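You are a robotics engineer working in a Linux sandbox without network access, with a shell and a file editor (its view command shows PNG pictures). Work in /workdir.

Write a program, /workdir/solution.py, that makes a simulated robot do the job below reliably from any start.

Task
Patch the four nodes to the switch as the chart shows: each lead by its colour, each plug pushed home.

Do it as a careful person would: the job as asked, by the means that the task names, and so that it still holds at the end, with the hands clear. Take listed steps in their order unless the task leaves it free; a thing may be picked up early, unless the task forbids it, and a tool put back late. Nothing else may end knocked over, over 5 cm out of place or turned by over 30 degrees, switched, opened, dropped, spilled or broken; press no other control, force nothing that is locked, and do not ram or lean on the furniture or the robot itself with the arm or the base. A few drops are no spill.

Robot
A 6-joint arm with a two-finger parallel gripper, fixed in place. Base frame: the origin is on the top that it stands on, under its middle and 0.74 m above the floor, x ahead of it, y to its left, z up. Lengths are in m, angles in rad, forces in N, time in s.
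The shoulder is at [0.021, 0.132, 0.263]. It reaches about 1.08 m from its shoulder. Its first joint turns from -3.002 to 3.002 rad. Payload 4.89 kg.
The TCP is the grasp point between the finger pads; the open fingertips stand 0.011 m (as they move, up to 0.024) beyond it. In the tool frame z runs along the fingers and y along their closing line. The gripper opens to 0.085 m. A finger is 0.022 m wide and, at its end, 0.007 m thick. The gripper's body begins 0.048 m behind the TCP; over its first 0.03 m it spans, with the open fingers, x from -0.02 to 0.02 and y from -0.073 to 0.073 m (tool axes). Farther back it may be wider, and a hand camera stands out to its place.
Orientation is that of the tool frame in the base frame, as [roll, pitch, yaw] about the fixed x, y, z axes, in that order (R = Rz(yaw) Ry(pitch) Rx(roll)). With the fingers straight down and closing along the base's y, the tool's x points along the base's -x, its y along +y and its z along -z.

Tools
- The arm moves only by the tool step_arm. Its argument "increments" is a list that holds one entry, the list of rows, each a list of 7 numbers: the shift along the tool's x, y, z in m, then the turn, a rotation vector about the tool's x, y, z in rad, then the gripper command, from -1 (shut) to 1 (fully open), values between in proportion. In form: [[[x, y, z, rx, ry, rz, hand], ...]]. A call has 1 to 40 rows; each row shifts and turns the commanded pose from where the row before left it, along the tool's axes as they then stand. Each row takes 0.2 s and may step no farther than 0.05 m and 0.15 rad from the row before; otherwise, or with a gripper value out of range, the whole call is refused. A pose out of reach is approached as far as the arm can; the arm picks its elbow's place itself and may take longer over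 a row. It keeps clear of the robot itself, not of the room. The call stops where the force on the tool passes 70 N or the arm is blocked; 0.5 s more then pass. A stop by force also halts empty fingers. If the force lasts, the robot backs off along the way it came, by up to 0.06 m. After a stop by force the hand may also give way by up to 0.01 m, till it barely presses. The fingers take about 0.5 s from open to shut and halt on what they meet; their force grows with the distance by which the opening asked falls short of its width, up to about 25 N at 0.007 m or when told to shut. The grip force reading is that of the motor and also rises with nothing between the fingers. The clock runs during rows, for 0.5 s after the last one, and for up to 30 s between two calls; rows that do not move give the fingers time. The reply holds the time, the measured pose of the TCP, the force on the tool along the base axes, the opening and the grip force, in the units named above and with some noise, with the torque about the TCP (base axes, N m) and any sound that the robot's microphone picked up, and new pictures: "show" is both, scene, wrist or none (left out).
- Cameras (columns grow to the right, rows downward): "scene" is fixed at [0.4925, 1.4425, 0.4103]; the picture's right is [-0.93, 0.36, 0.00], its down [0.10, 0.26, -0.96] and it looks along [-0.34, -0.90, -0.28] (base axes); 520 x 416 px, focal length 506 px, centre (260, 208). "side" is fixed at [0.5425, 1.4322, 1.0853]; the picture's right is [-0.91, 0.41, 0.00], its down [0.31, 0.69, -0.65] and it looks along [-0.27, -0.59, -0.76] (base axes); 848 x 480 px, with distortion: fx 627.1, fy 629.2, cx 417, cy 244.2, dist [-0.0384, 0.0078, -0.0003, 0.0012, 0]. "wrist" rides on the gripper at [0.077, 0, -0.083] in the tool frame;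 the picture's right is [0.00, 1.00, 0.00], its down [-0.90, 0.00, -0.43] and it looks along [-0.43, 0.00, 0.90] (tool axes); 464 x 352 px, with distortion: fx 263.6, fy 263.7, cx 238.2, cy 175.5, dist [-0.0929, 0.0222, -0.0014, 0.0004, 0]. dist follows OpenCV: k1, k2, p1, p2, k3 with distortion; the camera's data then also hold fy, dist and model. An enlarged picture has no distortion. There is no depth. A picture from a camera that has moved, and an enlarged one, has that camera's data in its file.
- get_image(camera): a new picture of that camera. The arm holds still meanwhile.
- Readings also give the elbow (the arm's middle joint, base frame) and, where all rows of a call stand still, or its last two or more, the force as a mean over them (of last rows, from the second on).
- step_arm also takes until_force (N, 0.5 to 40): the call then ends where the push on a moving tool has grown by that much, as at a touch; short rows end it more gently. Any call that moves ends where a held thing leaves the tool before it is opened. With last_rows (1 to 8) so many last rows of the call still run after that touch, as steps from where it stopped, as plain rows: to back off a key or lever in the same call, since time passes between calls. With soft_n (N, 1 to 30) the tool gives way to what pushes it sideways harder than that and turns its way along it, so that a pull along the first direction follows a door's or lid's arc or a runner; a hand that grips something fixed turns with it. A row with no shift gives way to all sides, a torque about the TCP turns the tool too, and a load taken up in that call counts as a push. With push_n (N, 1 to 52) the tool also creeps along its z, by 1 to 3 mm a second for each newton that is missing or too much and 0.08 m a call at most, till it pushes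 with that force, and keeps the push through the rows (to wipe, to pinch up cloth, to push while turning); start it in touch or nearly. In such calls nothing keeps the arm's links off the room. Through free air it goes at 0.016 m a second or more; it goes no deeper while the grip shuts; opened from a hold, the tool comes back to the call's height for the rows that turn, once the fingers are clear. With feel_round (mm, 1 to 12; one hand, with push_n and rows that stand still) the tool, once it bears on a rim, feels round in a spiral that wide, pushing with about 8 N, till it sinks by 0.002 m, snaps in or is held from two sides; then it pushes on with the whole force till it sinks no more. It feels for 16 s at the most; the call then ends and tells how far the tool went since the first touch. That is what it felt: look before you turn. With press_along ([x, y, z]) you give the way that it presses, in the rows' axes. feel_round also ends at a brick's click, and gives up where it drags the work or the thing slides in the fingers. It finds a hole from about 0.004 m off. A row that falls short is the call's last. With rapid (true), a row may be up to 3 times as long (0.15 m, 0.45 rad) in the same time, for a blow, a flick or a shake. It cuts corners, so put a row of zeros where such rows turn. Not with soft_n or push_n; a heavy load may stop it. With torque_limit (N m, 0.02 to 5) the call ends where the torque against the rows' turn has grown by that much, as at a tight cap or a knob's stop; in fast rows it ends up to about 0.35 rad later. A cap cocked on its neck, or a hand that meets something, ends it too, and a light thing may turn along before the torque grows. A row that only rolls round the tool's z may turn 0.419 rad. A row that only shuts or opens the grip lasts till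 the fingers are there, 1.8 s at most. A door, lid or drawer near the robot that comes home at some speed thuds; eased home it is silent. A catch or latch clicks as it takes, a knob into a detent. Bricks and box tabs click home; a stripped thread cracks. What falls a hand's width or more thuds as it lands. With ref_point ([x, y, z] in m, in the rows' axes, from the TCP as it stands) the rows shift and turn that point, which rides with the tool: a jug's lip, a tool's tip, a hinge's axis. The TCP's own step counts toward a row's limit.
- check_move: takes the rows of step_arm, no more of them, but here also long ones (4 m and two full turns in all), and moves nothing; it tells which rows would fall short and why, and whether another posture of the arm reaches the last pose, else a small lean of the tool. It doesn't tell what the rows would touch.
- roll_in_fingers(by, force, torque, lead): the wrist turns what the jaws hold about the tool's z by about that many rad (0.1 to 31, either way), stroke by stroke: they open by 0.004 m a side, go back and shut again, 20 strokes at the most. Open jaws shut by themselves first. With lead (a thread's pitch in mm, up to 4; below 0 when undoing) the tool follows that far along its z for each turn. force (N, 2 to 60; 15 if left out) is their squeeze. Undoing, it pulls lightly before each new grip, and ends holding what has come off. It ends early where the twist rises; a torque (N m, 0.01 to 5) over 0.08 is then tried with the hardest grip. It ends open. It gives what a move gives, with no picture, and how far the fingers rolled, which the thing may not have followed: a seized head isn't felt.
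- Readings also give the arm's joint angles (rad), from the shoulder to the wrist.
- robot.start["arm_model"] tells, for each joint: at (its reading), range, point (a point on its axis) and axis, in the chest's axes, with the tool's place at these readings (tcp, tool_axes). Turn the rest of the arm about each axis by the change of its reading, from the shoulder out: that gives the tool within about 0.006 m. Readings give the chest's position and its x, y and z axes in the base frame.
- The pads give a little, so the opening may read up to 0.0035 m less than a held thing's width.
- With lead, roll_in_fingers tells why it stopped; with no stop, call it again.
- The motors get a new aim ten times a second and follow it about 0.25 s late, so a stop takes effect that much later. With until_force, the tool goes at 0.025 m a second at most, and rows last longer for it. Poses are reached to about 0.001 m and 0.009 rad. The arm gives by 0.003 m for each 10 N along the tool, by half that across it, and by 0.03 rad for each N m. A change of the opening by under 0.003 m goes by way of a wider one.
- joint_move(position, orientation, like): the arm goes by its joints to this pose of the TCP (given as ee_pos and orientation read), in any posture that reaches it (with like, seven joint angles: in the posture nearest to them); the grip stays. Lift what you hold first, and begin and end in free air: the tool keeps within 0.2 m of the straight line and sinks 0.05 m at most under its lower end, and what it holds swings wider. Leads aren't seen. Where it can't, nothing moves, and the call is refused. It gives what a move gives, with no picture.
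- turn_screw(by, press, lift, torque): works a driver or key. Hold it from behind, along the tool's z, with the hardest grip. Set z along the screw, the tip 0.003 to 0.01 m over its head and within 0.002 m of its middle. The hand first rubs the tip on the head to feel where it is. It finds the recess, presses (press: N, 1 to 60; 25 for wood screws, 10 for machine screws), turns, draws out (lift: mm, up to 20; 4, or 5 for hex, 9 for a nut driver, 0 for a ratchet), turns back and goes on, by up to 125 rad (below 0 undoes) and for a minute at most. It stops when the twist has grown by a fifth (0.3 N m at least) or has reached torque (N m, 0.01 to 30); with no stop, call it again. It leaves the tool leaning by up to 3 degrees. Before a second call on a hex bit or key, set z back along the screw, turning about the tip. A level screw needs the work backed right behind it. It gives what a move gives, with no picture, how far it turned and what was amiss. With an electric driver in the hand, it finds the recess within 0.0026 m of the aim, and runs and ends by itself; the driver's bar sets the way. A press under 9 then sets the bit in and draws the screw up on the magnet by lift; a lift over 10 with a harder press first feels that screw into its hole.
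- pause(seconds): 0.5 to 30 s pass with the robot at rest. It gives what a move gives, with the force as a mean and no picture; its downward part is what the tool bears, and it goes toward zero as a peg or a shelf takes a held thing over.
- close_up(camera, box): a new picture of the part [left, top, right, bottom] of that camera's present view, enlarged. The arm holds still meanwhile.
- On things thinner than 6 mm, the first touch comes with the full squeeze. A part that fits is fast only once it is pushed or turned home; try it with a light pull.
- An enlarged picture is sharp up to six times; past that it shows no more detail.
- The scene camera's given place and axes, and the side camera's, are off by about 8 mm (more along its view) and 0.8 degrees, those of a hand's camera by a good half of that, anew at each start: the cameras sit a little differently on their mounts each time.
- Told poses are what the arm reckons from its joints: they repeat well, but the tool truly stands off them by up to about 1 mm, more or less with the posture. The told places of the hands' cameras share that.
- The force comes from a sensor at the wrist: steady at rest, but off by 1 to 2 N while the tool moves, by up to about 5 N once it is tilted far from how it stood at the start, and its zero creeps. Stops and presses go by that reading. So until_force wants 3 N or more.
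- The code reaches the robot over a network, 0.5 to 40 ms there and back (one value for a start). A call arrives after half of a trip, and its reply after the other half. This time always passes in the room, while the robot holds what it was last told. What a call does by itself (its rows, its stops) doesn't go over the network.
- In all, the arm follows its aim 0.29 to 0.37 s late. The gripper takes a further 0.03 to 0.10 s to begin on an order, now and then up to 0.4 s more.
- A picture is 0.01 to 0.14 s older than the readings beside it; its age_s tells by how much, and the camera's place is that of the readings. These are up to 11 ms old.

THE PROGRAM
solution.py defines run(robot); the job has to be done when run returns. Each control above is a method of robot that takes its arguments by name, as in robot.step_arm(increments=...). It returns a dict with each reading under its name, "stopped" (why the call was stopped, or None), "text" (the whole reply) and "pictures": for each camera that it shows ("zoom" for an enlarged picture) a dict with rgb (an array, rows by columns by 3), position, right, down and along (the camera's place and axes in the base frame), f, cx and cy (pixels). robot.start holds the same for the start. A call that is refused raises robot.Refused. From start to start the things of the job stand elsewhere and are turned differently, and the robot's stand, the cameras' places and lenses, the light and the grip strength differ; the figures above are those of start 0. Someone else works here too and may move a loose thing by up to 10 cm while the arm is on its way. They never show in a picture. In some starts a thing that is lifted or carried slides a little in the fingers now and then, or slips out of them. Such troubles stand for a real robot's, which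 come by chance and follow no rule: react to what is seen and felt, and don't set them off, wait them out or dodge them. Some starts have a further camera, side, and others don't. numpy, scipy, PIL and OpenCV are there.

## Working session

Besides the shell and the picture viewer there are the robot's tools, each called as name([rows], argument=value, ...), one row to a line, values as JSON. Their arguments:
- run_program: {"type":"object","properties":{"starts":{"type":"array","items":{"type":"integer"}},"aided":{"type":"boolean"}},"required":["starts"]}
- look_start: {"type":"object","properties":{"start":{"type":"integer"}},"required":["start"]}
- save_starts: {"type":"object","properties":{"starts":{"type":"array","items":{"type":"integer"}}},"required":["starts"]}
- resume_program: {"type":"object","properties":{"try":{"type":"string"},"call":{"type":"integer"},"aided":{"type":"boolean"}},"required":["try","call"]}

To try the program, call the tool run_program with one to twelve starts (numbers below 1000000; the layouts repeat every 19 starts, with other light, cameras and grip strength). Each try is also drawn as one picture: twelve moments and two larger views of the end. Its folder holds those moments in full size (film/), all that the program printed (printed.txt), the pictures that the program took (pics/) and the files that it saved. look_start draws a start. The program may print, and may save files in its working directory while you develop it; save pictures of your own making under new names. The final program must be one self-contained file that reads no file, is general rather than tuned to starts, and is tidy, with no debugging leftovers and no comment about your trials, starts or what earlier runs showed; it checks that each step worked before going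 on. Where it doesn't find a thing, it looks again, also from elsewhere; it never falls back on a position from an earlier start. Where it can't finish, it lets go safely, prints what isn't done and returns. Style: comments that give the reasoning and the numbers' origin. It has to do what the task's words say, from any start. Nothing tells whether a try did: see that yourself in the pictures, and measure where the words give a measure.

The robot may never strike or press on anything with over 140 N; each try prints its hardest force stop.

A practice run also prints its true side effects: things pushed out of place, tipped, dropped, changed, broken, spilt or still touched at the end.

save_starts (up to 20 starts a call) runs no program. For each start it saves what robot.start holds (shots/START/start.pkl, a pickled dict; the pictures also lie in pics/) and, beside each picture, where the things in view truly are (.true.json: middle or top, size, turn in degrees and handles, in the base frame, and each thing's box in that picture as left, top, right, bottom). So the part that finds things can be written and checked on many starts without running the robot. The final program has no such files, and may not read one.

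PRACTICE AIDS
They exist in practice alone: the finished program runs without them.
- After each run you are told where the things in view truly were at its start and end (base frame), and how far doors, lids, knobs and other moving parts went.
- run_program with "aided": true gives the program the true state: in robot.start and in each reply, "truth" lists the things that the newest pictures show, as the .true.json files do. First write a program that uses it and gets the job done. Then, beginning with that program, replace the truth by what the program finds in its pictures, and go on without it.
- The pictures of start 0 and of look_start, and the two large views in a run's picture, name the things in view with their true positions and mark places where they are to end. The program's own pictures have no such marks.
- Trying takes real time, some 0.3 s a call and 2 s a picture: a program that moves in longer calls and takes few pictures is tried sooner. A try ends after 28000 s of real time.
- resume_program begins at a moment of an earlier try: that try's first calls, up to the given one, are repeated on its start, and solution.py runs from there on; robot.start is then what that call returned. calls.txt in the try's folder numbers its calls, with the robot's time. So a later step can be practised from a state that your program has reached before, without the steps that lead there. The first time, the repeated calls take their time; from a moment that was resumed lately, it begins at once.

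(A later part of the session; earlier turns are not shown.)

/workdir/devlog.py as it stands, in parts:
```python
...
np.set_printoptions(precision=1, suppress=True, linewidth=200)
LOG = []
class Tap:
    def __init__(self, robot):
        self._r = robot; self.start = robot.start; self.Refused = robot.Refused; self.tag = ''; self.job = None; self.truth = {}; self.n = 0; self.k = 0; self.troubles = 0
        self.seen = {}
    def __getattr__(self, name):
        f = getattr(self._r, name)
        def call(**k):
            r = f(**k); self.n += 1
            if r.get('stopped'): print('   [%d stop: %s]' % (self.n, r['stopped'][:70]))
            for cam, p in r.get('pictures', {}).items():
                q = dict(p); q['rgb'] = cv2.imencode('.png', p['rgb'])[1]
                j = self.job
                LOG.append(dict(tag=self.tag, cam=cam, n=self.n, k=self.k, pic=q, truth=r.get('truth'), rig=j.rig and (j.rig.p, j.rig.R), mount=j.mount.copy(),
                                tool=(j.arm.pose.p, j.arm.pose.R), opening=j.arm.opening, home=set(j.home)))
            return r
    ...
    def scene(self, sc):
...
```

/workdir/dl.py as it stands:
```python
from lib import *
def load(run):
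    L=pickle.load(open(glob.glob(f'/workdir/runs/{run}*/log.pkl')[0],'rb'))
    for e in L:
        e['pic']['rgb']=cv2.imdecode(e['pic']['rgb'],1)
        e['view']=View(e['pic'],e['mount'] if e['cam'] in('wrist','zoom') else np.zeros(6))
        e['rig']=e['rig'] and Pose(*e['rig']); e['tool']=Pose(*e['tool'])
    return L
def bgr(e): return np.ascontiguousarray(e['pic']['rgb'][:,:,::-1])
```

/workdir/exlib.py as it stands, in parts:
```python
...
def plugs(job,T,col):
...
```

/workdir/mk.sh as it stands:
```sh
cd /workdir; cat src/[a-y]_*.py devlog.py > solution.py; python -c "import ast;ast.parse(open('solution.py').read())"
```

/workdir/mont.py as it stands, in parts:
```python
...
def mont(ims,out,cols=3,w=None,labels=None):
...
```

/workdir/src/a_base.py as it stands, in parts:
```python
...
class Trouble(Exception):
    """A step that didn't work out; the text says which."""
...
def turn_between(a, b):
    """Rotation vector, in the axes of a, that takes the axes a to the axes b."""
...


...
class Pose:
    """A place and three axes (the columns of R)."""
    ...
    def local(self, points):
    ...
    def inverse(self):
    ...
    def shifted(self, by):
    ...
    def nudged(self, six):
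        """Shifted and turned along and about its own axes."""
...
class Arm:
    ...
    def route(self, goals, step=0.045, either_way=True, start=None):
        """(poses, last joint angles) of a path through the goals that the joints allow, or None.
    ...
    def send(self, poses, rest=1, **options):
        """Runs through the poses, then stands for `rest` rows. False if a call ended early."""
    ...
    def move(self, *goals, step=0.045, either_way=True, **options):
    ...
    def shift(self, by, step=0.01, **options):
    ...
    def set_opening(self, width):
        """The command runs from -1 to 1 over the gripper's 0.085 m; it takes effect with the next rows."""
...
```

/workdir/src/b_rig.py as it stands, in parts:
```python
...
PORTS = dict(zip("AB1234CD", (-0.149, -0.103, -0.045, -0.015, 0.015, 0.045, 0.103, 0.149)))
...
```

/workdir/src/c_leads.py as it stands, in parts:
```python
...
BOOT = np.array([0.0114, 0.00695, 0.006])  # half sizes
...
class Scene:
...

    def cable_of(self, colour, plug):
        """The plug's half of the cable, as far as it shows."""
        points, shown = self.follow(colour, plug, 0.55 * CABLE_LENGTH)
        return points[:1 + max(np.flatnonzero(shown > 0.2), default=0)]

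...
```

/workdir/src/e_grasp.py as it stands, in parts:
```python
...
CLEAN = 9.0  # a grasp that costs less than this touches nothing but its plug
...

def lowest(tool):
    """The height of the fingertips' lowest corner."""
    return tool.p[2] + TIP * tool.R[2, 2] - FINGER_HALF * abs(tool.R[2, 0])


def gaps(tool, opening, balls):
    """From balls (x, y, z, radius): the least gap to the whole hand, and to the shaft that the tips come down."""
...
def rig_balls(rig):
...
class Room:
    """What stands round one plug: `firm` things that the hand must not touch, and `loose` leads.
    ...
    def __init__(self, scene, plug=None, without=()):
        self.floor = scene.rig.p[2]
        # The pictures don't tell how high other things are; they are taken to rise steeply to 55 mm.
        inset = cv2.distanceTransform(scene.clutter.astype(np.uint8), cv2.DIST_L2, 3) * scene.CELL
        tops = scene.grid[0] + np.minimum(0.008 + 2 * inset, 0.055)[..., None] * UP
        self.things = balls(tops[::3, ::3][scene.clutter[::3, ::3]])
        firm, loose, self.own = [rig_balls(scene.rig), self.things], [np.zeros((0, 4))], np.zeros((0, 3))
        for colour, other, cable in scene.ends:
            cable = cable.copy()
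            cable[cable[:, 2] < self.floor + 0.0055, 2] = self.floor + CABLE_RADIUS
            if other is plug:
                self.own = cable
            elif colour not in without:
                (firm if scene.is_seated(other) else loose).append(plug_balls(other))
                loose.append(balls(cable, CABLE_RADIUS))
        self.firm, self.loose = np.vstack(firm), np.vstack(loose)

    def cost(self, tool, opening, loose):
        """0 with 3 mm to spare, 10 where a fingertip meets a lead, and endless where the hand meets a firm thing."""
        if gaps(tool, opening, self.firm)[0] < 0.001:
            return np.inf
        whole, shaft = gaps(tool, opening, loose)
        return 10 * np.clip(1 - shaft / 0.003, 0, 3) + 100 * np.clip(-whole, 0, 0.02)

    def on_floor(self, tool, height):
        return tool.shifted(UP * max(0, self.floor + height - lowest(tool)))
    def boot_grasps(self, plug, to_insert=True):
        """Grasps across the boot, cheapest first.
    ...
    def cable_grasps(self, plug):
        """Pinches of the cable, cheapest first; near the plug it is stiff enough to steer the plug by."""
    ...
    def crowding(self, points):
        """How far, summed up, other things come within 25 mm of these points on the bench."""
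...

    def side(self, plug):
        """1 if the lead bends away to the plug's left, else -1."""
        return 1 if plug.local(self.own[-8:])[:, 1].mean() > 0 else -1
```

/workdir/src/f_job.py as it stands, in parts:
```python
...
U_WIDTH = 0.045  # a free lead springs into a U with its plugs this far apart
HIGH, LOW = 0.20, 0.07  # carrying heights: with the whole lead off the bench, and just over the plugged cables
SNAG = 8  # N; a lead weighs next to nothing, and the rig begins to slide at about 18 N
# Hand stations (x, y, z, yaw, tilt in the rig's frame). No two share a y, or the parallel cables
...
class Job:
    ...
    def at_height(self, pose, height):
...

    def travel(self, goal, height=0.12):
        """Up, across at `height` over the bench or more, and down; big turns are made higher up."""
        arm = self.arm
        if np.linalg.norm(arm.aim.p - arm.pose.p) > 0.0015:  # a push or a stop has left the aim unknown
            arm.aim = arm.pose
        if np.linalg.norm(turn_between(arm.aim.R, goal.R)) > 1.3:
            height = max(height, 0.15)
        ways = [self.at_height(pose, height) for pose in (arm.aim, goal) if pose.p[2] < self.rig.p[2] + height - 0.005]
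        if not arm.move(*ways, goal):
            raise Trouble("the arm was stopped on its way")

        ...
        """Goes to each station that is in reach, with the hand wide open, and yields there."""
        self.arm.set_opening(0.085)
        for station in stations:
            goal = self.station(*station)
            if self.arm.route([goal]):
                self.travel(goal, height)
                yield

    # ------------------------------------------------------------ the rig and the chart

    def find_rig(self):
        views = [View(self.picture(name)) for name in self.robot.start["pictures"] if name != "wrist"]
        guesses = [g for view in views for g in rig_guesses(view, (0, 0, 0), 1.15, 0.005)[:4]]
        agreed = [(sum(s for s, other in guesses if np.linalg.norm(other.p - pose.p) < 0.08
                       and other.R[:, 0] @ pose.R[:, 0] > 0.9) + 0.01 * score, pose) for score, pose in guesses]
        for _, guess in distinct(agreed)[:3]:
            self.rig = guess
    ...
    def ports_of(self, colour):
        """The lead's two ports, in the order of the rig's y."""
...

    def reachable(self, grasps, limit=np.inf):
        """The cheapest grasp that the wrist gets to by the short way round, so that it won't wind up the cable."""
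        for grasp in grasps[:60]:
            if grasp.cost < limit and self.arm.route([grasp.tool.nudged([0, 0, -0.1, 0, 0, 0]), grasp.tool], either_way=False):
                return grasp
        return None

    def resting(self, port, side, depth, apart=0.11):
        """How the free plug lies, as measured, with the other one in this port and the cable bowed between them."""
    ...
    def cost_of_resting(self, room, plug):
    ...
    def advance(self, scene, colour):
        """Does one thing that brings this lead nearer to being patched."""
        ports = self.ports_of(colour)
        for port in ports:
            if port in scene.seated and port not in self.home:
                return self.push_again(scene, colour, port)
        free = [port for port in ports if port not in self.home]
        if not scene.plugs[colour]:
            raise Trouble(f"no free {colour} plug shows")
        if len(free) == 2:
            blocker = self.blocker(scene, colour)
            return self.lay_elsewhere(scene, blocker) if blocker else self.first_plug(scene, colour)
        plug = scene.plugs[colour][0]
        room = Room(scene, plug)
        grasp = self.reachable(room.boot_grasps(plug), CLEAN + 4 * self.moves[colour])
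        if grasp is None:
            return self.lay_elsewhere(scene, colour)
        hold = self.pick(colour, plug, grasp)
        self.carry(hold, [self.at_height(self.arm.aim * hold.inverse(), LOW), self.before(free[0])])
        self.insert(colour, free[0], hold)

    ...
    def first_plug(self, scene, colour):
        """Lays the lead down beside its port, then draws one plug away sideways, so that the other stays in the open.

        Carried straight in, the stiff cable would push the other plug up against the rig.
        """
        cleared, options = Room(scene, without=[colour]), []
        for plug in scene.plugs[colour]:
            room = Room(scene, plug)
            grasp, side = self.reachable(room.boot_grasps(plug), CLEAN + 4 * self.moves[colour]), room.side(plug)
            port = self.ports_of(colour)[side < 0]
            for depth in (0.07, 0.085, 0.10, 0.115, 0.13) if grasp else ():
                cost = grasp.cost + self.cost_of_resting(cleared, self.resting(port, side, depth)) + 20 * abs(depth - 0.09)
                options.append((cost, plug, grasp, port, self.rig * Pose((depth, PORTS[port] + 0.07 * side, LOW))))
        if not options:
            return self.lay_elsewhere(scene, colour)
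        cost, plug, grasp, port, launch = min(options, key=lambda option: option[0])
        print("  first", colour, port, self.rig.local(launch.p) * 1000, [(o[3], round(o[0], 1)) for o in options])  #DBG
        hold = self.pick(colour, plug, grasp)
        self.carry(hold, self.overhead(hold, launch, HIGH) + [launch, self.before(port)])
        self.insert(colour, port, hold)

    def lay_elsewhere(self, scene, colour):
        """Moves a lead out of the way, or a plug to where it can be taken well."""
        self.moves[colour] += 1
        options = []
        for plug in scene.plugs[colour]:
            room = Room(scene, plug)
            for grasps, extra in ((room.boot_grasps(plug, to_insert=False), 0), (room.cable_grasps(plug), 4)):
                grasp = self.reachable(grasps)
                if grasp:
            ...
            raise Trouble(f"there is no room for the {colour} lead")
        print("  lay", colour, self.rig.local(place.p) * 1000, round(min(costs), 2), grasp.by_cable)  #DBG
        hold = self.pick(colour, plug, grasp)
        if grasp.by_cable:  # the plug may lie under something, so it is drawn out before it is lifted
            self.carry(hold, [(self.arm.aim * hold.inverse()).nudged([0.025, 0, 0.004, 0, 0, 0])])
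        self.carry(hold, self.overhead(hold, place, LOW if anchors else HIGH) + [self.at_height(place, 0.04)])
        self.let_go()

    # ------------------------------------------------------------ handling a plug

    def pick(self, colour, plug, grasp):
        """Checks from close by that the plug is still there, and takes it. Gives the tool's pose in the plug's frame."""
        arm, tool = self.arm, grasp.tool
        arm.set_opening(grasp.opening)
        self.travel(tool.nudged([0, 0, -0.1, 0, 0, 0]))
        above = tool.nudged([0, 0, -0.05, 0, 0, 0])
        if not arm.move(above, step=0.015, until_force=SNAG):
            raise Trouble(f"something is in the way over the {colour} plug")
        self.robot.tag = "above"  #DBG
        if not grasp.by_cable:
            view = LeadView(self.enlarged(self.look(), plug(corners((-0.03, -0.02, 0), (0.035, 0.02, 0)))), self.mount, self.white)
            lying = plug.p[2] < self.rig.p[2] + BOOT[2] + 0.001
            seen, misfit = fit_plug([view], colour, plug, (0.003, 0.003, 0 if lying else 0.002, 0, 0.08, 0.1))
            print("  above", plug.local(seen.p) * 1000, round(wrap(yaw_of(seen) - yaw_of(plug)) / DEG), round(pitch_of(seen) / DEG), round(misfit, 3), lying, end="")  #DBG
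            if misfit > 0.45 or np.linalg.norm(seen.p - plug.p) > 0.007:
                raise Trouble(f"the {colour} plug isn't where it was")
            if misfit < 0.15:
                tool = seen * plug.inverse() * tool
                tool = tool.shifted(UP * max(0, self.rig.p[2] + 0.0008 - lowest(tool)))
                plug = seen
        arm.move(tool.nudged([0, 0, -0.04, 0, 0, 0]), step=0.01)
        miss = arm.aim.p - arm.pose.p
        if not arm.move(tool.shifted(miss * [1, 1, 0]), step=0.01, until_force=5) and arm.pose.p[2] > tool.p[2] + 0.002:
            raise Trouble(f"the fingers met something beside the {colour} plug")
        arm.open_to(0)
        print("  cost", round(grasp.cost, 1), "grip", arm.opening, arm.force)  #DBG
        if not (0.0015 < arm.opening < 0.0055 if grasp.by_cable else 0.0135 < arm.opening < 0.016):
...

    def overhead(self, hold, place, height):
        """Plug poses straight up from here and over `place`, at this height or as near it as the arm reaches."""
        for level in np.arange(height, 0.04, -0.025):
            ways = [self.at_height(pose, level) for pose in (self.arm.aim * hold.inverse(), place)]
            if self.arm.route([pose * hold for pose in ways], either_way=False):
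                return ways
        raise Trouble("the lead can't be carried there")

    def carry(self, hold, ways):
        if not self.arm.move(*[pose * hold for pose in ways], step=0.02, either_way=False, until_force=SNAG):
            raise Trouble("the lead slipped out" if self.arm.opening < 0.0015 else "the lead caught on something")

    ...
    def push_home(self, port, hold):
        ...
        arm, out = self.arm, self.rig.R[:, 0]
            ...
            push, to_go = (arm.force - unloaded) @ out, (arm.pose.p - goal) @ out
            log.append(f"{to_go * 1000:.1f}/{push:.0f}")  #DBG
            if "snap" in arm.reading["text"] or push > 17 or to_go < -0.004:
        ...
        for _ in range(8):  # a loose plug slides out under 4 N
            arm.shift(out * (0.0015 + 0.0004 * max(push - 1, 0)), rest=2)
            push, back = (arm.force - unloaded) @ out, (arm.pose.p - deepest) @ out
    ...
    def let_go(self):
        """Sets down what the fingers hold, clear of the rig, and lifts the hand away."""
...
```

run_program(starts=[20], aided=true)

```text
start 20: the program ran to its end; ended at 729 s after 426 calls; force stops 0; side effects: none; picture: runs/013_start20/film.png
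truly, at the start (base frame, m): red patch lead middle [0.277, 0.787, 0.003]; red patch plug middle [0.185, 0.765, 0.006], turned 90.0 degrees; red patch plug middle [0.185, 0.808, 0.006], turned 90.0 degrees; green patch lead middle [0.301, 0.618, 0.003]; green patch plug middle [0.209, 0.599, 0.006], turned 89.0 degrees; green patch plug middle [0.21, 0.642, 0.006], turned 89.0 degrees; yellow patch lead middle [0.246, 0.877, 0.003]; yellow patch plug middle [0.156, 0.852, 0.006], turned 92.0 degrees; yellow patch plug middle [0.154, 0.895, 0.006], turned 92.0 degrees; blue patch lead middle [0.278, 0.682, 0.003]; blue patch plug middle [0.183, 0.683, 0.006], turned 75.0 degrees; blue patch plug middle [0.194, 0.725, 0.006], turned 75.0 degrees; patch rig middle [0.038, 0.74, 0.04], turned 90.0 degrees; orange t-shirt middle [0.127, 0.393, 0.03], its own corners (two of the hem, then the upper outer ends) [[0.162, 0.382, 0.002], [0.152, 0.324, 0.002], [0.171, 0.361, 0.023], [0.092, 0.393, 0.002]], the middle of its top edge [0.093, 0.329, 0.002], 21% lying open; patch chart middle [-0.105, 0.725, 0.13], turned 88.0 degrees
truly, at the end (base frame, m): red patch lead middle [0.181, 0.671, 0.027]; red patch plug middle [0.1, 0.591, 0.042], turned 91.0 degrees; red patch plug middle [0.1, 0.754, 0.042], turned 87.0 degrees; green patch lead middle [0.184, 0.669, 0.029]; green patch plug middle [0.1, 0.695, 0.043], turned 90.0 degrees; green patch plug middle [0.1, 0.637, 0.042], turned 91.0 degrees; yellow patch lead middle [0.189, 0.814, 0.026]; yellow patch plug middle [0.1, 0.785, 0.042], turned 90.0 degrees; yellow patch plug middle [0.099, 0.843, 0.042], turned 90.0 degrees; blue patch lead middle [0.181, 0.807, 0.025]; blue patch plug middle [0.1, 0.726, 0.042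], turned 93.0 degrees; blue patch plug middle [0.1, 0.888, 0.042], turned 87.0 degrees; patch rig middle [0.038, 0.74, 0.04], turned 90.0 degrees; yellow node module middle [0.178, 0.955, 0.031], turned 90.0 degrees; green node module middle [0.083, 0.955, 0.031], turned 90.0 degrees; orange node module middle [0.178, 0.997, 0.031], turned 90.0 degrees
(0.2)), ('A', np.float64(0.5)), ('A', np.float64(0.8))]
  above [-0.7  0.2  0. ] 0 0 0.015 True  cost 0.0 grip 0.0144 [-0.2  1.2  1.3]
  hover A [0.2 0.2 0.2] -4.0 0.018
  push 12.7/-0 10.4/2 8.0/3 6.2/6 5.5/8 4.8/10 2.4/10 1.5/10 True [ 1.5 -0.1 -0.6] pull -7.4 0.3
  rig ['', 'B134', '34C', ''] [ 0.6 -0.6  0.4 -0.6]
S7 #221 A2D r(158,23,6,-80°) y(191,107,6,-0°) y(174,141,6,6°) g(178,-109,6,5°) g(191,-144,6,0°)
  above [-0.3 -0.2  0. ] 0 0 0.015 True  cost 0.0 grip 0.0144 [-0.2  0.5 -0.1]
  rig ['BC'] [ 0.6 -0.6  1.  -0.6]
  hover 3 [ 0.2 -0.2 -0.4] -0.6 0.009
  push 12.7/1 10.2/2 8.5/5 6.5/4 5.7/5 5.2/7 4.5/9 3.8/11 1.7/12 0.5/10 True [0.5 0.2 0.3] pull -8.3 0.5
S8 #261 A32D y(190,108,6,-0°) y(173,142,6,6°) g(179,-108,6,5°) g(190,-143,6,0°)
  first yellow 4 [100. 115.  70.] [('4', np.float64(30.4)), ('4', np.float64(15.9)), ('4', np.float64(0.2)), ('4', np.float64(0.5)), ('4', np.float64(0.8))]
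  above [-0.8 -0.5  0. ] 1 0 0.016 True  cost 0.0 grip 0.0144 [0.5 1.5 1.5]
  rig ['1'] [-1.  -0.4 -0.6 -0.4]
  hover 4 [0.7 0.1 0.8] -1.1 0.006
  push 12.5/1 10.0/2 7.5/3 5.9/6 5.0/9 4.6/10 3.5/12 0.6/9 True [0.6 0.6 0.1] pull -5.5 0.3
  rig ['', 'B1', 'C', ''] [1.2 0.2 0.6 0.2]
S9 #298 A342D y(102,164,6,-61°) g(180,-107,6,5°) g(191,-142,6,0°)
  above [-0.1 -0.   0. ] 0 0 0.018 True  cost 0.0 grip 0.0144 [-0.8  1.3  0.1]
  hover C [ 0.  -0.   0.2] -1.1 0.007
  push 13.0/-0 10.6/2 8.7/5 7.0/4 6.5/6 5.6/8 5.3/10 4.5/12 3.9/13 0.6/11 True [0.6 0.5 0. ] pull -7.2 0.4
  rig ['', 'B1', '', ''] [ 1.5  0.4 -0.8  0.4]
S10 #338 A34C2D g(178,-109,6,5°) g(190,-144,6,0°)
  first green B [130. -33.  70.] [('B', np.float64(30.4)), ('B', np.float64(30.1)), ('B', np.float64(22.4)), ('B', np.float64(2.3)), ('B', np.float64(0.8)), ('B', np.float64(30.4)), ('B', np.float64(30.1)), ('B', np.float64(22.4)), ('B', np.float64(2.3)), ('B', np.float64(0.8))]
  above [-0.5  0.6  0. ] -1 1 0.022 True  cost 0.0 grip 0.0144 [-0.1  1.2  1.5]
  hover B [-0.6 -0.1  0.1] -2.2 0.008
  push 12.7/1 10.0/2 8.3/5 6.5/5 6.3/7 5.5/8 4.4/10 3.9/12 1.7/12 0.4/12 True [ 0.4 -0.  -1. ] pull -8.3 0.4
S11 #377 A34CB2D g(131,-188,6,72°)
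there is no room for the green lead; looking again
S12 #387 A34CB2D g(131,-188,6,72°)
  above [0.2 0.9 0. ] 0 2 0.032 True  cost 1.7 grip 0.0148 [-1.   2.1  0.8]
  hover 1 [0.  0.2 0.1] 0.4 0.01
  push 12.8/-0 10.1/-0 7.9/4 7.3/5 5.1/5 4.7/6 4.2/9 3.5/11 1.8/13 -0.1/10 True [-0.1  0.3  0.3] pull -7.4 0.2
S13 #426 A34CB12D 
All four leads are patched and latched.
```

View /workdir/runs/013_start20/film.png

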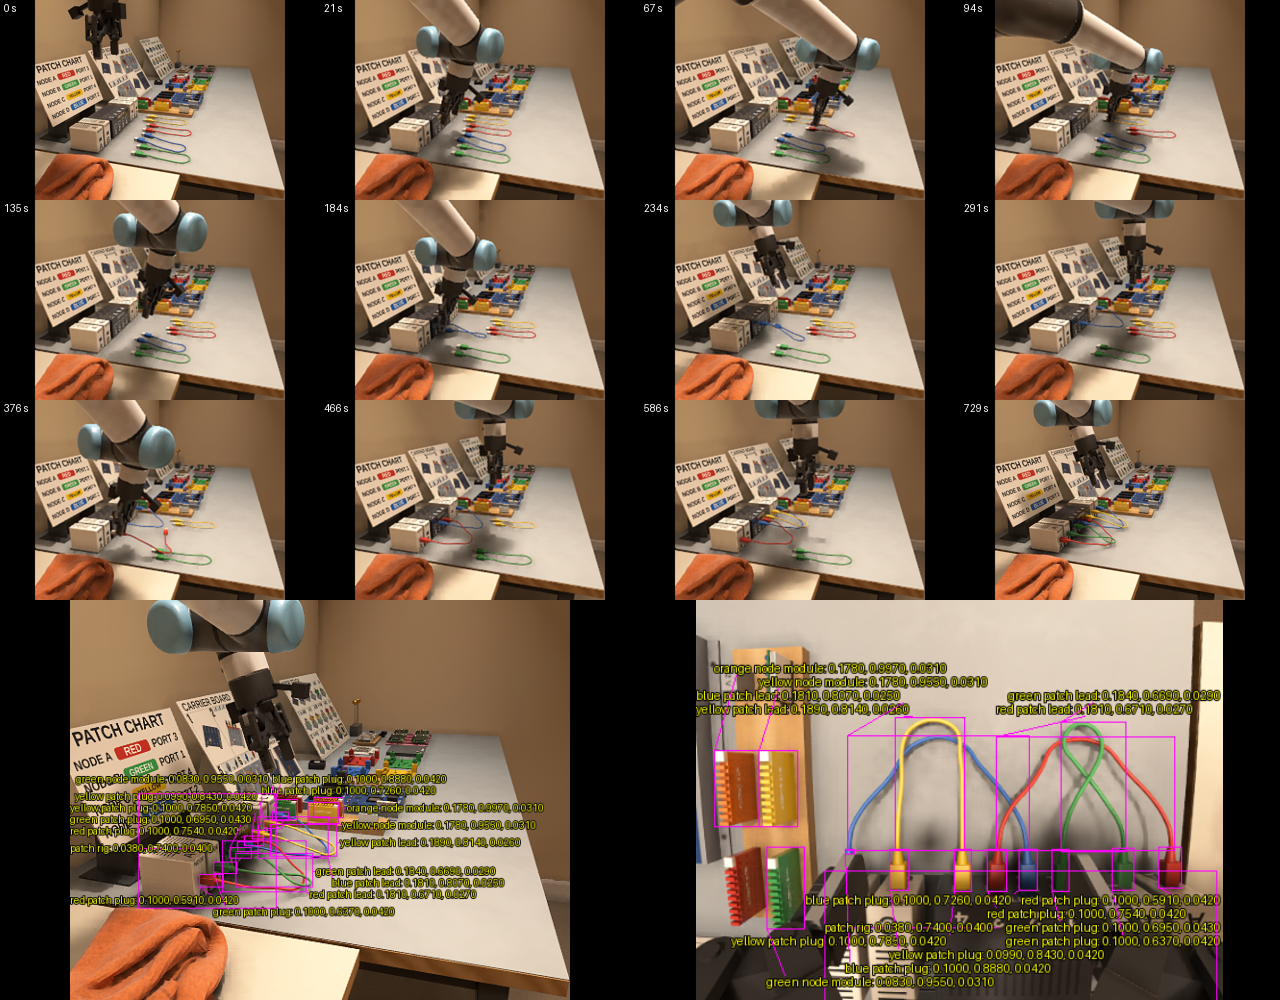

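```bash
cd /workdir && git add src devlog.py && git commit -qm "first full" ; head -32 runs/013_start20/printed.txt | cut -c1-200
```

```text
S0 #27  r(98,25,6,0°) r(98,68,6,-0°) y(66,155,6,1°) y(68,112,6,2°) g(122,-142,6,-0°) g(123,-99,6,-0°) b(96,-57,6,-14°) b(107,-15,6,-15°)
  lay red [190.   27.5   6. ] 0.09 False
  above [-0.2  0.3  0. ] 0 0 0.015 True  cost 0.0 grip 0.0144 [-0.   1.   1.2]
S1 #47  r(191,27,6,-1°) r(178,58,6,6°) y(66,155,6,1°) y(68,112,6,2°) g(122,-142,6,-1°) g(123,-99,6,-0°) b(96,-57,6,-14°) b(107,-15,6,-14°)
  lay yellow [190.  107.5   6. ] 0.12 False
  above [-0.1 -0.   0. ] 1 1 0.019 True  cost 0.0 grip 0.0144 [0.  0.8 1.2]
S2 #67  r(191,27,6,-1°) r(178,58,6,6°) y(191,108,6,-1°) y(173,141,6,6°) g(122,-142,6,-1°) g(123,-98,6,-0°) b(96,-57,6,-14°) b(107,-15,6,-15°)
  first blue 2 [85. 55. 70.] [('2', np.float64(0.4)), ('2', np.float64(0.1)), ('2', np.float64(0.2)), ('2', np.float64(0.5)), ('2', np.float64(0.8)), ('D', np.float64(0.4)), ('D', np.float64(0.1)), ('
  above [-0.6  0.5  0. ] -1 1 0.023 True  cost 0.0 grip 0.0148 [-0.5  0.2  0.6]
  hover 2 [ 0.7 -0.1  0.5] -1.9 0.015
  push 12.7/0 10.1/2 8.0/5 6.8/5 5.9/5 5.0/8 4.5/9 3.7/11 2.9/13 0.6/10 True [ 0.6  0.  -0.1] pull -6.3 0.3
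S3 #106 2 r(191,27,6,-1°) r(178,58,6,6°) y(191,107,6,-1°) y(173,141,6,6°) g(121,-142,6,-0°) g(122,-99,6,-0°) b(25,4,6,12°)
  lay blue [60. 35.  6.] 0.0 True
  cost 0.9 grip 0.0029 [-0.   0.3  0.3]
S4 #125 2 r(191,27,6,-1°) r(178,58,6,6°) y(191,108,6,-1°) y(173,141,6,6°) g(121,-142,6,-0°) g(122,-99,6,-1°) b(43,49,6,-25°)
  above [-0.8  0.1  0. ] 0 0 0.017 True  cost 0.0 grip 0.0144 [0.6 0.7 0.4]
  hover D [-4.6 -0.1 -3.4] -5.6 0.14
  push 13.0/1 10.2/3 8.3/6 6.4/5 6.0/6 5.5/8 4.5/10 3.9/12 3.5/13 0.2/9 True [ 0.2  0.1 -0.2] pull -4.1 0.3
S5 #164 2D r(191,27,6,-1°) r(179,58,6,5°) y(191,108,6,-0°) y(174,142,6,6°) g(122,-142,6,-0°) g(123,-98,6,-0°)
  lay green [ 190.  -142.5    6. ] 0.07 False
  above [-0.8  0.6  0. ] -1 0 0.02 True  cost 0.0 grip 0.0144 [0.1 0.4 1.9]
S6 #184 2D r(191,27,6,-1°) r(179,58,6,6°) y(191,108,6,-0°) y(174,142,6,6°) g(177,-109,6,5°) g(190,-143,6,1°)
  first red A [ 85. -79.  70.] [('A', np.float64(0.4)), ('A', np.float64(0.1)), ('A', np.float64(0.2)), ('A', np.float64(0.5)), ('A', np.float64(0.8)), ('A', np.float64(0.4)), ('A', np.float64(0.1)), 
  above [-0.7  0.2  0. ] 0 0 0.015 True  cost 0.0 grip 0.0144 [-0.2  1.2  1.3]
  hover A [0.2 0.2 0.2] -4.0 0.018
  push 12.7/-0 10.4/2 8.0/3 6.2/6 5.5/8 4.8/10 2.4/10 1.5/10 True [ 1.5 -0.1 -0.6] pull -7.4 0.3
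  rig ['', 'B134', '34C', ''] [ 0.6 -0.6  0.4 -0.6]
S7 #221 A2D r(158,23,6,-80°) y(191,107,6,-0°) y(174,141,6,6°) g(178,-109,6,5°) g(191,-144,6,0°)
  above [-0.3 -0.2  0. ] 0 0 0.015 True  cost 0.0 grip 0.0144 [-0.2  0.5 -0.1]
  rig ['BC'] [ 0.6 -0.6  1.  -0.6]
  hover 3 [ 0.2 -0.2 -0.4] -0.6 0.009
  push 12.7/1 10.2/2 8.5/5 6.5/4 5.7/5 5.2/7 4.5/9 3.8/11 1.7/12 0.5/10 True [0.5 0.2 0.3] pull -8.3 0.5bash: git: command not found
```

```bash
cd /workdir && ls runs/013_start20/film; sed -n '67,80p;184,197p' runs/013_start20/calls.txt | tr '\n' ';'; cat > sv.py <<'E'
"""sv.py run k[:i] ... : survey pictures"""
from t4 import *
import sys
L=load(sys.argv[1]); ims=[];lab=[]
for a in sys.argv[2:]:
    if a[0]=='#': E=[e for e in L if e['n']>=int(a[1:])][:1]
    else:
        k,_,i=a.partition(':'); E=[e for e in L if e['k']==int(k) and e['tag'] in('survey','wide')]
        E=[E[int(c)] for c in (i or '1')]
    ims+=[bgr(e) for e in E]; lab+=[a+' '+e['tag'] for e in E]
mont(ims,'v/m.png',min(len(ims),3),620 if len(ims)<4 else 520,lab)
E
python mont.py v/m.png 3 620 runs/013_start20/film/*0[2-9]*scene* 2>&1 | tail -1
```

```text
00_0s.png
01_21s.png
02_67s.png
03_94s.png
04_135s.png
05_184s.png
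06_234s.png
07_291s.png
08_376s.png
09_466s.png
10_586s.png
11_729s.png
67 127.5 s get_image;68 134.7 s step_arm;69 137.5 s step_arm;70 137.6 s get_image;71 137.6 s close_up;72 139.0 s step_arm;73 141.5 s step_arm;74 143.0 s step_arm;75 164.2 s step_arm;76 166.5 s step_arm;77 166.5 s get_image;78 166.6 s close_up;79 168.2 s step_arm;80 169.3 s step_arm;184 339.1 s get_image;185 345.0 s step_arm;186 347.9 s step_arm;187 347.9 s get_image;188 347.9 s close_up;189 349.3 s step_arm;190 351.8 s step_arm;191 353.3 s step_arm;192 376.1 s step_arm;193 378.4 s step_arm;194 378.4 s get_image;195 378.5 s close_up;196 380.1 s step_arm;197 381.2 s step_arm;AttributeError: 'NoneType' object has no attribute 'shape'
```

```bash
cd /workdir && python mont.py v/a.png 2 900 runs/013_start20/film/05* runs/013_start20/film/08* && python sv.py 013_start20 '#77' 3:2 '#194' 7:1 11:1 11:0 && python - <<'E'
import cv2,numpy as np
a=cv2.imread('/workdir/v/a.png');b=cv2.imread('/workdir/v/m.png')
a=a[250:600]; a=cv2.resize(a,(b.shape[1],int(a.shape[0]*b.shape[1]/a.shape[1])))
cv2.imwrite('/workdir/v/m.png',np.vstack([a,b]))
E
```

```text
(no output)
```

View /workdir/v/m.png

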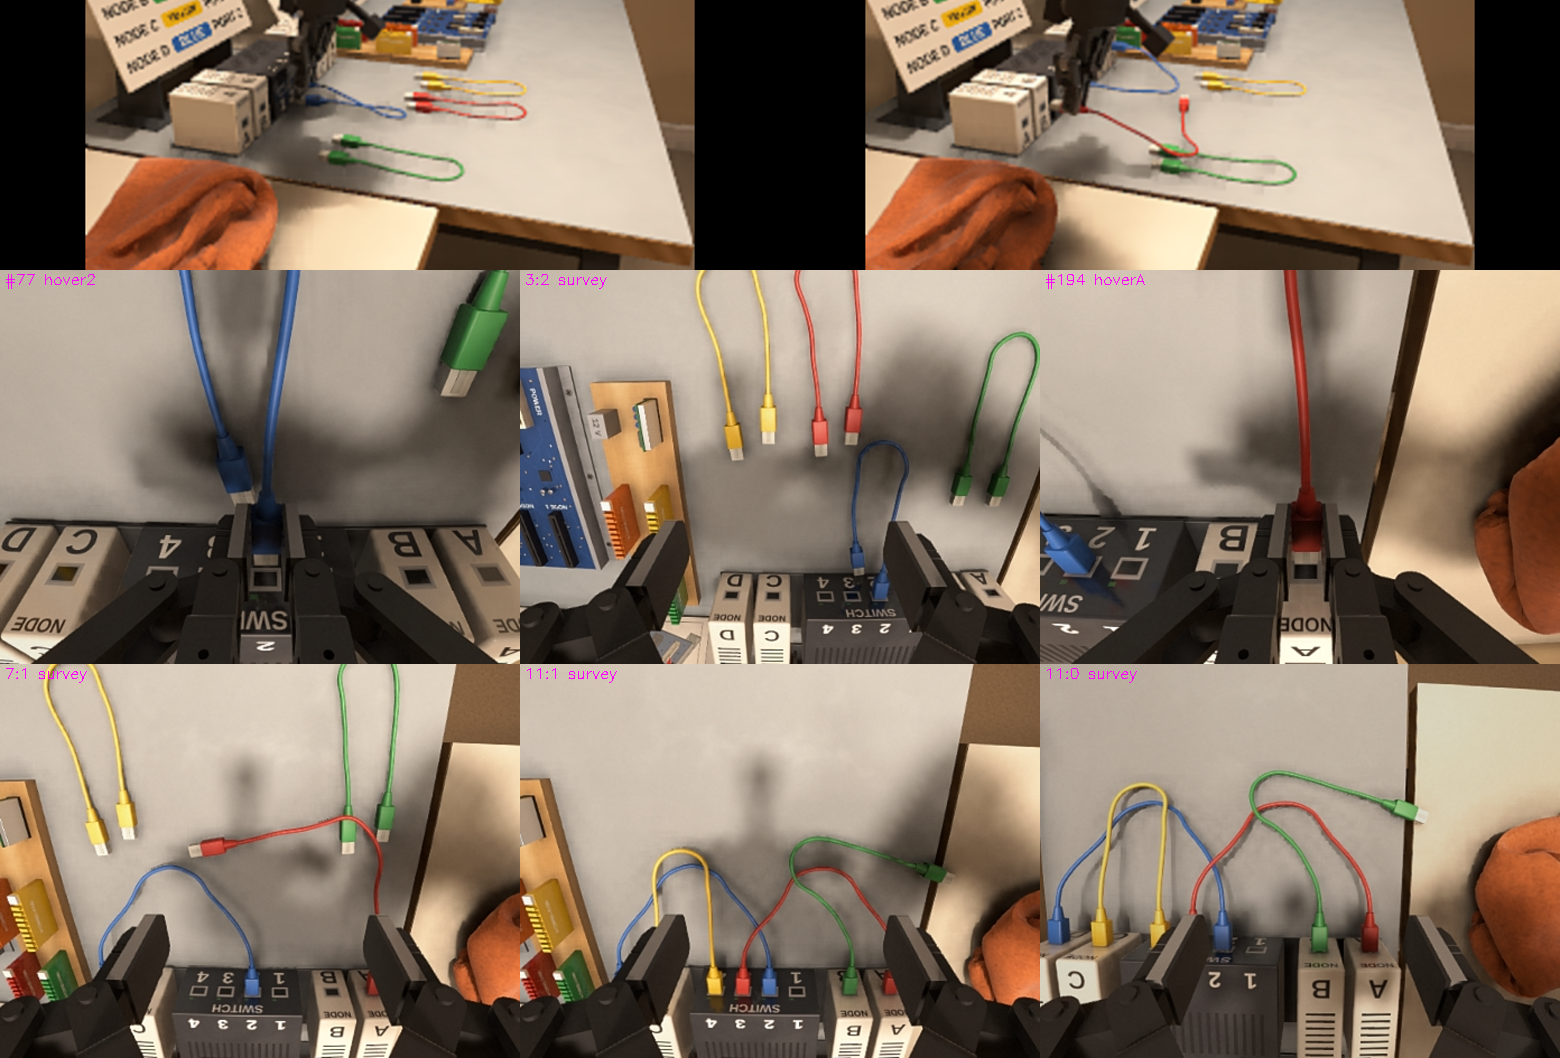

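```bash
cd /workdir && cp -r src old/src1 && python - <<'E'
s=open('src/e_grasp.py').read()
s=s.replace("firm, loose, self.own = [rig_balls(scene.rig), self.things], [np.zeros((0, 4))], np.zeros((0, 3))","firm, loose, self.own = [rig_balls(scene.rig)], [np.zeros((0, 4))], np.zeros((0, 3))")
s=s.replace('''        whole, shaft = gaps(tool, opening, loose)
        return 10 * np.clip(1 - shaft / 0.003, 0, 3) + 100 * np.clip(-whole, 0, 0.02)
''','''        whole, shaft = gaps(tool, opening, loose)
        things = gaps(tool, opening, self.things)[0]
        return 10 * np.clip(1 - shaft / 0.003, 0, 3) + 100 * np.clip(-whole, 0, 0.02) + 10 * np.clip(1 - things / 0.004, 0, 1.4)
''')
s=s.replace('''
    def side(self, plug):
        """1 if the lead bends away to the plug's left, else -1."""
        return 1 if plug.local(self.own[-8:])[:, 1].mean() > 0 else -1
''','')
open('src/e_grasp.py','w').write(s)
s=open('src/c_leads.py').read()
s=s.replace('''    def cable_of(self''','''    def side(self, colour, plug):
        """1 if the rest of the lead lies to the plug's left, else -1."""
        rest = [other.p for c, other, _ in self.ends if c == colour and other is not plug]
        rest = rest or [cable[-1] for _, other, cable in self.ends if other is plug]
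        return 1 if plug.local(rest[0])[1] > 0 else -1

    def cable_of(self''',1)
open('src/c_leads.py','w').write(s)
s=open('src/f_job.py').read()
s=s.replace("HIGH, LOW = 0.20, 0.07","HIGH, LOW = 0.29, 0.07")
s=s.replace('''    def reachable(self, grasps, limit=np.inf):
        """The cheapest grasp that the wrist gets to by the short way round, so that it won't wind up the cable."""
        for grasp in grasps[:60]:
            if grasp.cost < limit and self.arm.route([grasp.tool.nudged([0, 0, -0.1, 0, 0, 0]), grasp.tool], either_way=False):
                return grasp
        return None
''','''    def reachable(self, grasps, limit=np.inf, place=None):
        """The cheapest grasp that the arm gets to, and can take to `place`.

        The wrist has to get there by the short way round, or it would wind up the cable on the way back.
        """
        refused = []
        for grasp in grasps:
            if grasp.cost > limit:
                break
            if any(np.linalg.norm(grasp.tool.R - other.R) < 0.05 and np.linalg.norm(grasp.tool.p - other.p) < 0.01 for other in refused):
                continue
            ways = [grasp.tool.nudged([0, 0, -0.1, 0, 0, 0]), grasp.tool] + ([place * grasp.hold] if place else [])
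            if self.arm.route(ways, either_way=False):
                return grasp
            refused.append(grasp.tool)
        return None
''')
s=s.replace('''            room = Room(scene, plug)
            grasp, side = self.reachable(room.boot_grasps(plug), CLEAN + 4 * self.moves[colour]), room.side(plug)
''','''            grasp = self.reachable(Room(scene, plug).boot_grasps(plug), CLEAN + 4 * self.moves[colour])
            side = scene.side(colour, plug)
''')
a=s.index("    def lay_elsewhere"); b=s.index("    # ------------------------------------------------------------ handling a plug")
s=s[:a]+'''    def places_for(self, scene, colour, plug):
        """[(cost, pose)] of places to lay this plug, best first."""
        cleared, anchors = Room(scene, without=[colour]), [port for port, c in scene.seated.items() if c == colour]
        if anchors:  # where it can be taken well
            side = 1 if anchors[0] == self.ports_of(colour)[0] else -1
            places = [self.resting(anchors[0], side, depth, apart) for depth in (0.06, 0.09, 0.12) for apart in (0.05, 0.08, 0.11, 0.14)]
            costs = [self.cost_of_resting(cleared, place) + 5 * (np.linalg.norm(place.p - plug.p) < 0.025) for place in places]
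        else:  # beyond the loops of the plugged leads, with room for its U
            side = scene.side(colour, plug)
            outline = np.array([(x, y * side, 0) for x in (-0.02, -0.01, 0, 0.01, 0.02, 0.06, 0.1, 0.14) for y in (0, U_WIDTH)])
            places = [self.rig * Pose((x, y - side * U_WIDTH / 2, BOOT[2])) for x in (0.19, 0.215, 0.24) for y in np.linspace(-0.13, 0.13, 27)]
            costs = [100 * cleared.crowding(place(outline)) + 10 * np.linalg.norm(place.p - plug.p) for place in places]
        return sorted(zip(costs, places), key=lambda option: option[0])

    def lay_elsewhere(self, scene, colour):
        """Moves a lead out of the way, or a plug to where it can be taken well."""
        self.moves[colour] += 1
        options = []
        for plug in scene.plugs[colour]:
            room, places = Room(scene, plug), self.places_for(scene, colour, plug)
            for grasps, extra in ((room.boot_grasps(plug, to_insert=False), 0), (room.cable_grasps(plug), 4)):
                for cost, place in places[:6]:
                    grasp = self.reachable(grasps, place=place)
                    if grasp:
                        options.append((grasp.cost + extra + cost, plug, grasp, place))
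                        break
        if not options:
            raise Trouble(f"the {colour} lead can't be taken anywhere")
        cost, plug, grasp, place = min(options, key=lambda option: option[0])
        print("  lay", colour, self.rig.local(place.p) * 1000, round(cost, 1), grasp.by_cable)  #DBG
        hold = self.pick(colour, plug, grasp)
        if grasp.by_cable:  # the plug may lie under something, so it is drawn out before it is lifted
            self.carry(hold, [(self.arm.aim * hold.inverse()).nudged([0.025, 0, 0.004, 0, 0, 0])])
        height = LOW if colour in scene.seated.values() else HIGH
        self.carry(hold, self.overhead(hold, place, height) + [self.at_height(place, 0.04)])
        self.let_go()

'''+s[b:]
s=s.replace("[(o[3], round(o[0], 1)) for o in options])","' '.join(f'{o[3]}:{o[0]:.0f}' for o in options))")
s=s.replace('''                return ways
        raise Trouble("the lead can't be carried there")''','''                level < height and print("  only", round(level, 3))  #DBG
                return ways
        raise Trouble("the lead can't be carried there")''')
s=s.replace('''            arm.shift(out * (0.0015 + 0.0004 * max(push - 1, 0)), rest=2)''','''            arm.shift(out * (0.001 + 0.0004 * max(push - 1, 0)), rest=2)''')
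s=s.replace('''            log.append(f"{to_go * 1000:.1f}/{push:.0f}")  #DBG''','''            log.append(f"{to_go * 1000:.0f}/{push:.0f}")  #DBG''')
open('src/f_job.py','w').write(s)
# keep the tool's reply short: the details go to a file
s=open('devlog.py').read()
s=s.replace("LOG = []","""LOG = []
import builtins
_F = open('details.txt', 'w')
def print(*a, **k):
    builtins.print(*a, **k, file=_F, flush=True)
    if not str(a[0]).startswith((' ', 'S')) or str(a[0]).startswith('Stop'): builtins.print(*a, **k)
""")
open('devlog.py','w').write(s)
E
sh mk.sh
```

```text
(no output)
```

run_program(starts=[21,24], aided=true)

```text
start 21: the program ran to its end; ended at 119 s after 59 calls; force stops 0; side effects: none; picture: runs/014_start21/film.png
truly, at the start (base frame, m): red patch lead middle [0.315, 0.782, 0.003]; red patch plug middle [0.224, 0.759, 0.006], turned 91.0 degrees; red patch plug middle [0.223, 0.802, 0.006], turned 91.0 degrees; green patch lead middle [0.316, 0.61, 0.003]; green patch plug middle [0.227, 0.578, 0.006], turned 97.0 degrees; green patch plug middle [0.222, 0.621, 0.006], turned 97.0 degrees; yellow patch lead middle [0.302, 0.887, 0.003]; yellow patch plug middle [0.215, 0.855, 0.006], turned 97.0 degrees; yellow patch plug middle [0.21, 0.898, 0.006], turned 97.0 degrees; blue patch lead middle [0.276, 0.708, 0.003]; blue patch plug middle [0.187, 0.678, 0.006], turned 95.0 degrees; blue patch plug middle [0.183, 0.721, 0.006], turned 95.0 degrees
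truly, at the end (base frame, m): red patch lead middle [0.394, 0.802, 0.003]; red patch plug middle [0.305, 0.777, 0.006], turned 91.0 degrees; red patch plug middle [0.3, 0.813, 0.007], turned 95.0 degrees; green patch lead middle [0.316, 0.61, 0.003]; green patch plug middle [0.227, 0.578, 0.006], turned 97.0 degrees; green patch plug middle [0.222, 0.621, 0.006], turned 97.0 degrees; yellow patch lead middle [0.377, 0.884, 0.003]; yellow patch plug middle [0.298, 0.849, 0.006], turned 93.0 degrees; yellow patch plug middle [0.277, 0.89, 0.006], turned 97.0 degrees; blue patch lead middle [0.276, 0.708, 0.003]; blue patch plug middle [0.187, 0.678, 0.006], turned 95.0 degrees; blue patch plug middle [0.183, 0.721, 0.006], turned 95.0 degrees; power module middle [0.277, 0.955, 0.026], turned 90.0 degrees; grey relay middle [0.277, 0.997, 0.023], turned 90.0 degrees; yellow node module middle [0.177, 0.955, 0.031], turned 90.0 degrees; module holder middle [0.175, 0.976, 0.007], turned 90.0 degrees
Stopped: a pose is out of reach
Not patched: A, B, 1, 2, 3, 4, C, D

start 24: the program ran to its end; ended at 23 s after 17 calls; force stops 0; side effects: none; picture: runs/014_start24/film.png
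truly, at the start (base frame, m): red patch lead middle [0.669, -0.243, 0.003]; red patch plug middle [0.697, -0.332, 0.006], turned -176.0 degrees; red patch plug middle [0.654, -0.335, 0.006], turned -176.0 degrees; green patch lead middle [0.867, -0.23, 0.003]; green patch plug middle [0.86, -0.324, 0.006], turned 163.0 degrees; green patch plug middle [0.819, -0.311, 0.006], turned 163.0 degrees; yellow patch lead middle [0.551, -0.239, 0.003]; yellow patch plug middle [0.603, -0.317, 0.006], turned -160.0 degrees; yellow patch plug middle [0.562, -0.332, 0.006], turned -160.0 degrees; blue patch lead middle [0.759, -0.22, 0.003]; blue patch plug middle [0.778, -0.312, 0.006], turned 178.0 degrees; blue patch plug middle [0.735, -0.311, 0.006], turned 178.0 degrees; red node module middle [0.453, -0.417, 0.031], turned -180.0 degrees; green node module middle [0.495, -0.417, 0.031], turned -180.0 degrees; carrier board leaflet middle [0.31, -0.591, 0.133], turned 180.0 degrees; orange node module middle [0.453, -0.322, 0.031], turned -180.0 degrees
truly, at the end (base frame, m): red patch lead middle [0.669, -0.243, 0.003]; red patch plug middle [0.697, -0.332, 0.006], turned -176.0 degrees; red patch plug middle [0.654, -0.335, 0.006], turned -176.0 degrees; green patch lead middle [0.867, -0.23, 0.003]; green patch plug middle [0.86, -0.324, 0.006], turned 163.0 degrees; green patch plug middle [0.819, -0.311, 0.006], turned 163.0 degrees; yellow patch lead middle [0.551, -0.239, 0.003]; yellow patch plug middle [0.603, -0.317, 0.006], turned -160.0 degrees; yellow patch plug middle [0.562, -0.332, 0.006], turned -160.0 degrees; blue patch lead middle [0.759, -0.22, 0.003]; blue patch plug middle [0.778, -0.312, 0.006], turned 178.0 degrees; blue patch plug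 middle [0.735, -0.311, 0.006], turned 178.0 degrees; patch rig middle [0.71, -0.442, 0.04], turned 177.0 degrees; yellow node module middle [0.495, -0.322, 0.031], turned -180.0 degrees; power module middle [0.495, -0.222, 0.026], turned 180.0 degrees; green node module middle [0.495, -0.417, 0.031], turned -180.0 degrees
Stopped: the arm was stopped on its way
Not patched: A, B, 1, 2, 3, 4, C, D
```

```bash
cd /workdir && cat runs/014_start21/details.txt runs/014_start24/details.txt; tail -3 runs/014_start24/calls.txt; python - <<'E'
import pickle,numpy as np
s=pickle.load(open('/workdir/shots/5/start.pkl','rb'))
print(s['arm_model']['range'], s['joint angles'])
E
```

```text
S0 #27  r(113,19,6,-0°) r(114,62,6,-1°) y(102,159,6,4°) y(106,116,6,5°) g(109,-120,6,7°) g(113,-163,6,7°) b(75,-62,6,4°) b(72,-19,6,5°)
  lay red [190.   72.5   6. ] 0.8 False
  above [-0.7 -0.1  0. ] 1 0 0.019 True  cost 0.0 grip 0.0145 [-0.   0.6  0.3]
  only 0.24
S1 #47  r(195,35,6,0°) r(191,72,6,3°) y(106,115,6,5°) y(102,158,6,4°) g(113,-163,6,7°) g(109,-120,6,7°) b(75,-62,6,5°) b(72,-19,6,5°)
  lay yellow [190.  107.5   6. ] 1.1 False
  above [-0.2 -0.4  0. ] 1 0 0.016 True  cost 0.0 grip 0.0145 [0.3 0.7 0.2]
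  only 0.14
Stopped: a pose is out of reach
Not patched: A, B, 1, 2, 3, 4, C, D
Stopped: the arm was stopped on its way
Not patched: A, B, 1, 2, 3, 4, C, D
15 20.5 s step_arm
16 20.6 s get_image
17 23.1 s step_arm
[[-2.96706, 2.96706], [-1.65806, 1.95477], [0.0, 0.0], [0.03491, 2.86234], [-1.15192, 4.76475], [-2.96706, 2.96706], [-3.05433, 3.05433]] [-0.738, 0.101, 0.0, 1.658, 1.759, 1.571, -0.738]
```

```bash
cd /workdir && python - <<'E'
s=open('src/f_job.py').read()
a=s.index("    def travel("); b=s.index("    # ------------------------------------------------------------ the rig and the chart")
s=s[:a]+'''    def travel(self, goal, height=0.11):
        """Up, across at `height` over the bench or more, and down; big turns are made higher up where the arm can."""
        arm = self.arm
        if np.linalg.norm(arm.aim.p - arm.pose.p) > 0.0015:  # a push or a stop has left the aim unknown
            arm.aim = arm.pose
        turning = np.linalg.norm(turn_between(arm.aim.R, goal.R)) > 1.3
        for level in (max(height, 0.15 * turning), height, 0.8 * height):
            ways = [self.at_height(pose, level) for pose in (arm.aim, goal) if pose.p[2] < self.rig.p[2] + level - 0.005]
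            route = arm.route(ways + [goal])
            if route:
                if not arm.send(route[0]) and (arm.reading["stopped"] or np.linalg.norm(arm.pose.p - goal.p) > 0.01):
                    raise Trouble("the arm was stopped on its way")
                return
        raise Trouble("a pose is out of reach")

    def visit(self, stations, height=0.11):
        """Goes to each station that it can, with the hand wide open, and yields there."""
        self.arm.set_opening(0.085)
        for station in stations:
            try:
                self.travel(self.station(*station), height)
            except Trouble:
                print("  skip", station)  #DBG
                continue
            yield

'''+s[b:]
s=s.replace('''            ways = [grasp.tool.nudged([0, 0, -0.1, 0, 0, 0]), grasp.tool] + ([place * grasp.hold] if place else [])
''','''            ends = [grasp.tool] + ([place * grasp.hold] if place else [])
            ways = [pose for end in ends for pose in (drawn_back(end, CLEAR), end)]
''')
s=s.replace("self.travel(tool.nudged([0, 0, -0.1, 0, 0, 0]))","self.travel(drawn_back(tool, CLEAR))")
s=s.replace('''        above = tool.nudged([0, 0, -0.05, 0, 0, 0])
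        if not arm.move(above, step=0.015''','''        if not arm.move(drawn_back(tool, 0.05), step=0.015''')
s=s.replace("arm.move(tool.nudged([0, 0, -0.04, 0, 0, 0]), step=0.01)","arm.move(drawn_back(tool, 0.04), step=0.01)")
s=s.replace("SNAG = 8","CLEAR = 0.085  # drawn back this far from a plug, the fingertips are over every cable\nSNAG = 8")
a=s.index("    def overhead("); b=s.index("    def carry(")
s=s[:a]+'''    def overhead(self, hold, place, height):
        """Plug poses straight up from here and over `place`, each at this height or as near it as the arm reaches."""
        ways = []
        for pose in (self.arm.aim * hold.inverse(), place):
            lifts = (self.at_height(pose, level) for level in np.arange(height, 0.04, -0.025))
            ways.append(next((lift for lift in lifts if self.arm.route([way * hold for way in ways + [lift]], either_way=False)), pose))
        print("  heights", [int(way.p[2] * 1000) for way in ways])  #DBG
        return ways

'''+s[b:]
s=s.replace('''                cost = grasp.cost + self.cost_of_resting(cleared, self.resting(port, side, depth)) + 20 * abs(depth - 0.09)
                options.append((cost, plug, grasp, port, self.rig * Pose((depth, PORTS[port] + 0.07 * side, LOW))))
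''','''                launch = self.rig * Pose((depth, PORTS[port] + 0.07 * side, LOW))
                # The other plug trails behind, so the way there had better lead away from its side.
                cost = 20 * abs(depth - 0.09) + 40 * max(0, -side * launch.local(plug.p)[1])
                cost += grasp.cost + self.cost_of_resting(cleared, self.resting(port, side, depth))
                options.append((cost, plug, grasp, port, launch))
''')
open('src/f_job.py','w').write(s)
s=open('src/e_grasp.py').read()
s=s.replace('''def lowest(tool):''','''def drawn_back(tool, distance):
    return tool.shifted(-distance * tool.R[:, 2])


def lowest(tool):''')
open('src/e_grasp.py','w').write(s)
s=open('devlog.py').read()
s=s.replace("            for cam, p in","            elif 'out of reach' in r.get('text', ''): print('   [%d %s]' % (self.n, r['text'][:260].replace('\\n', ' ')))\n            for cam, p in")
open('devlog.py','w').write(s)
E
sh mk.sh
```

```text
(no output)
```

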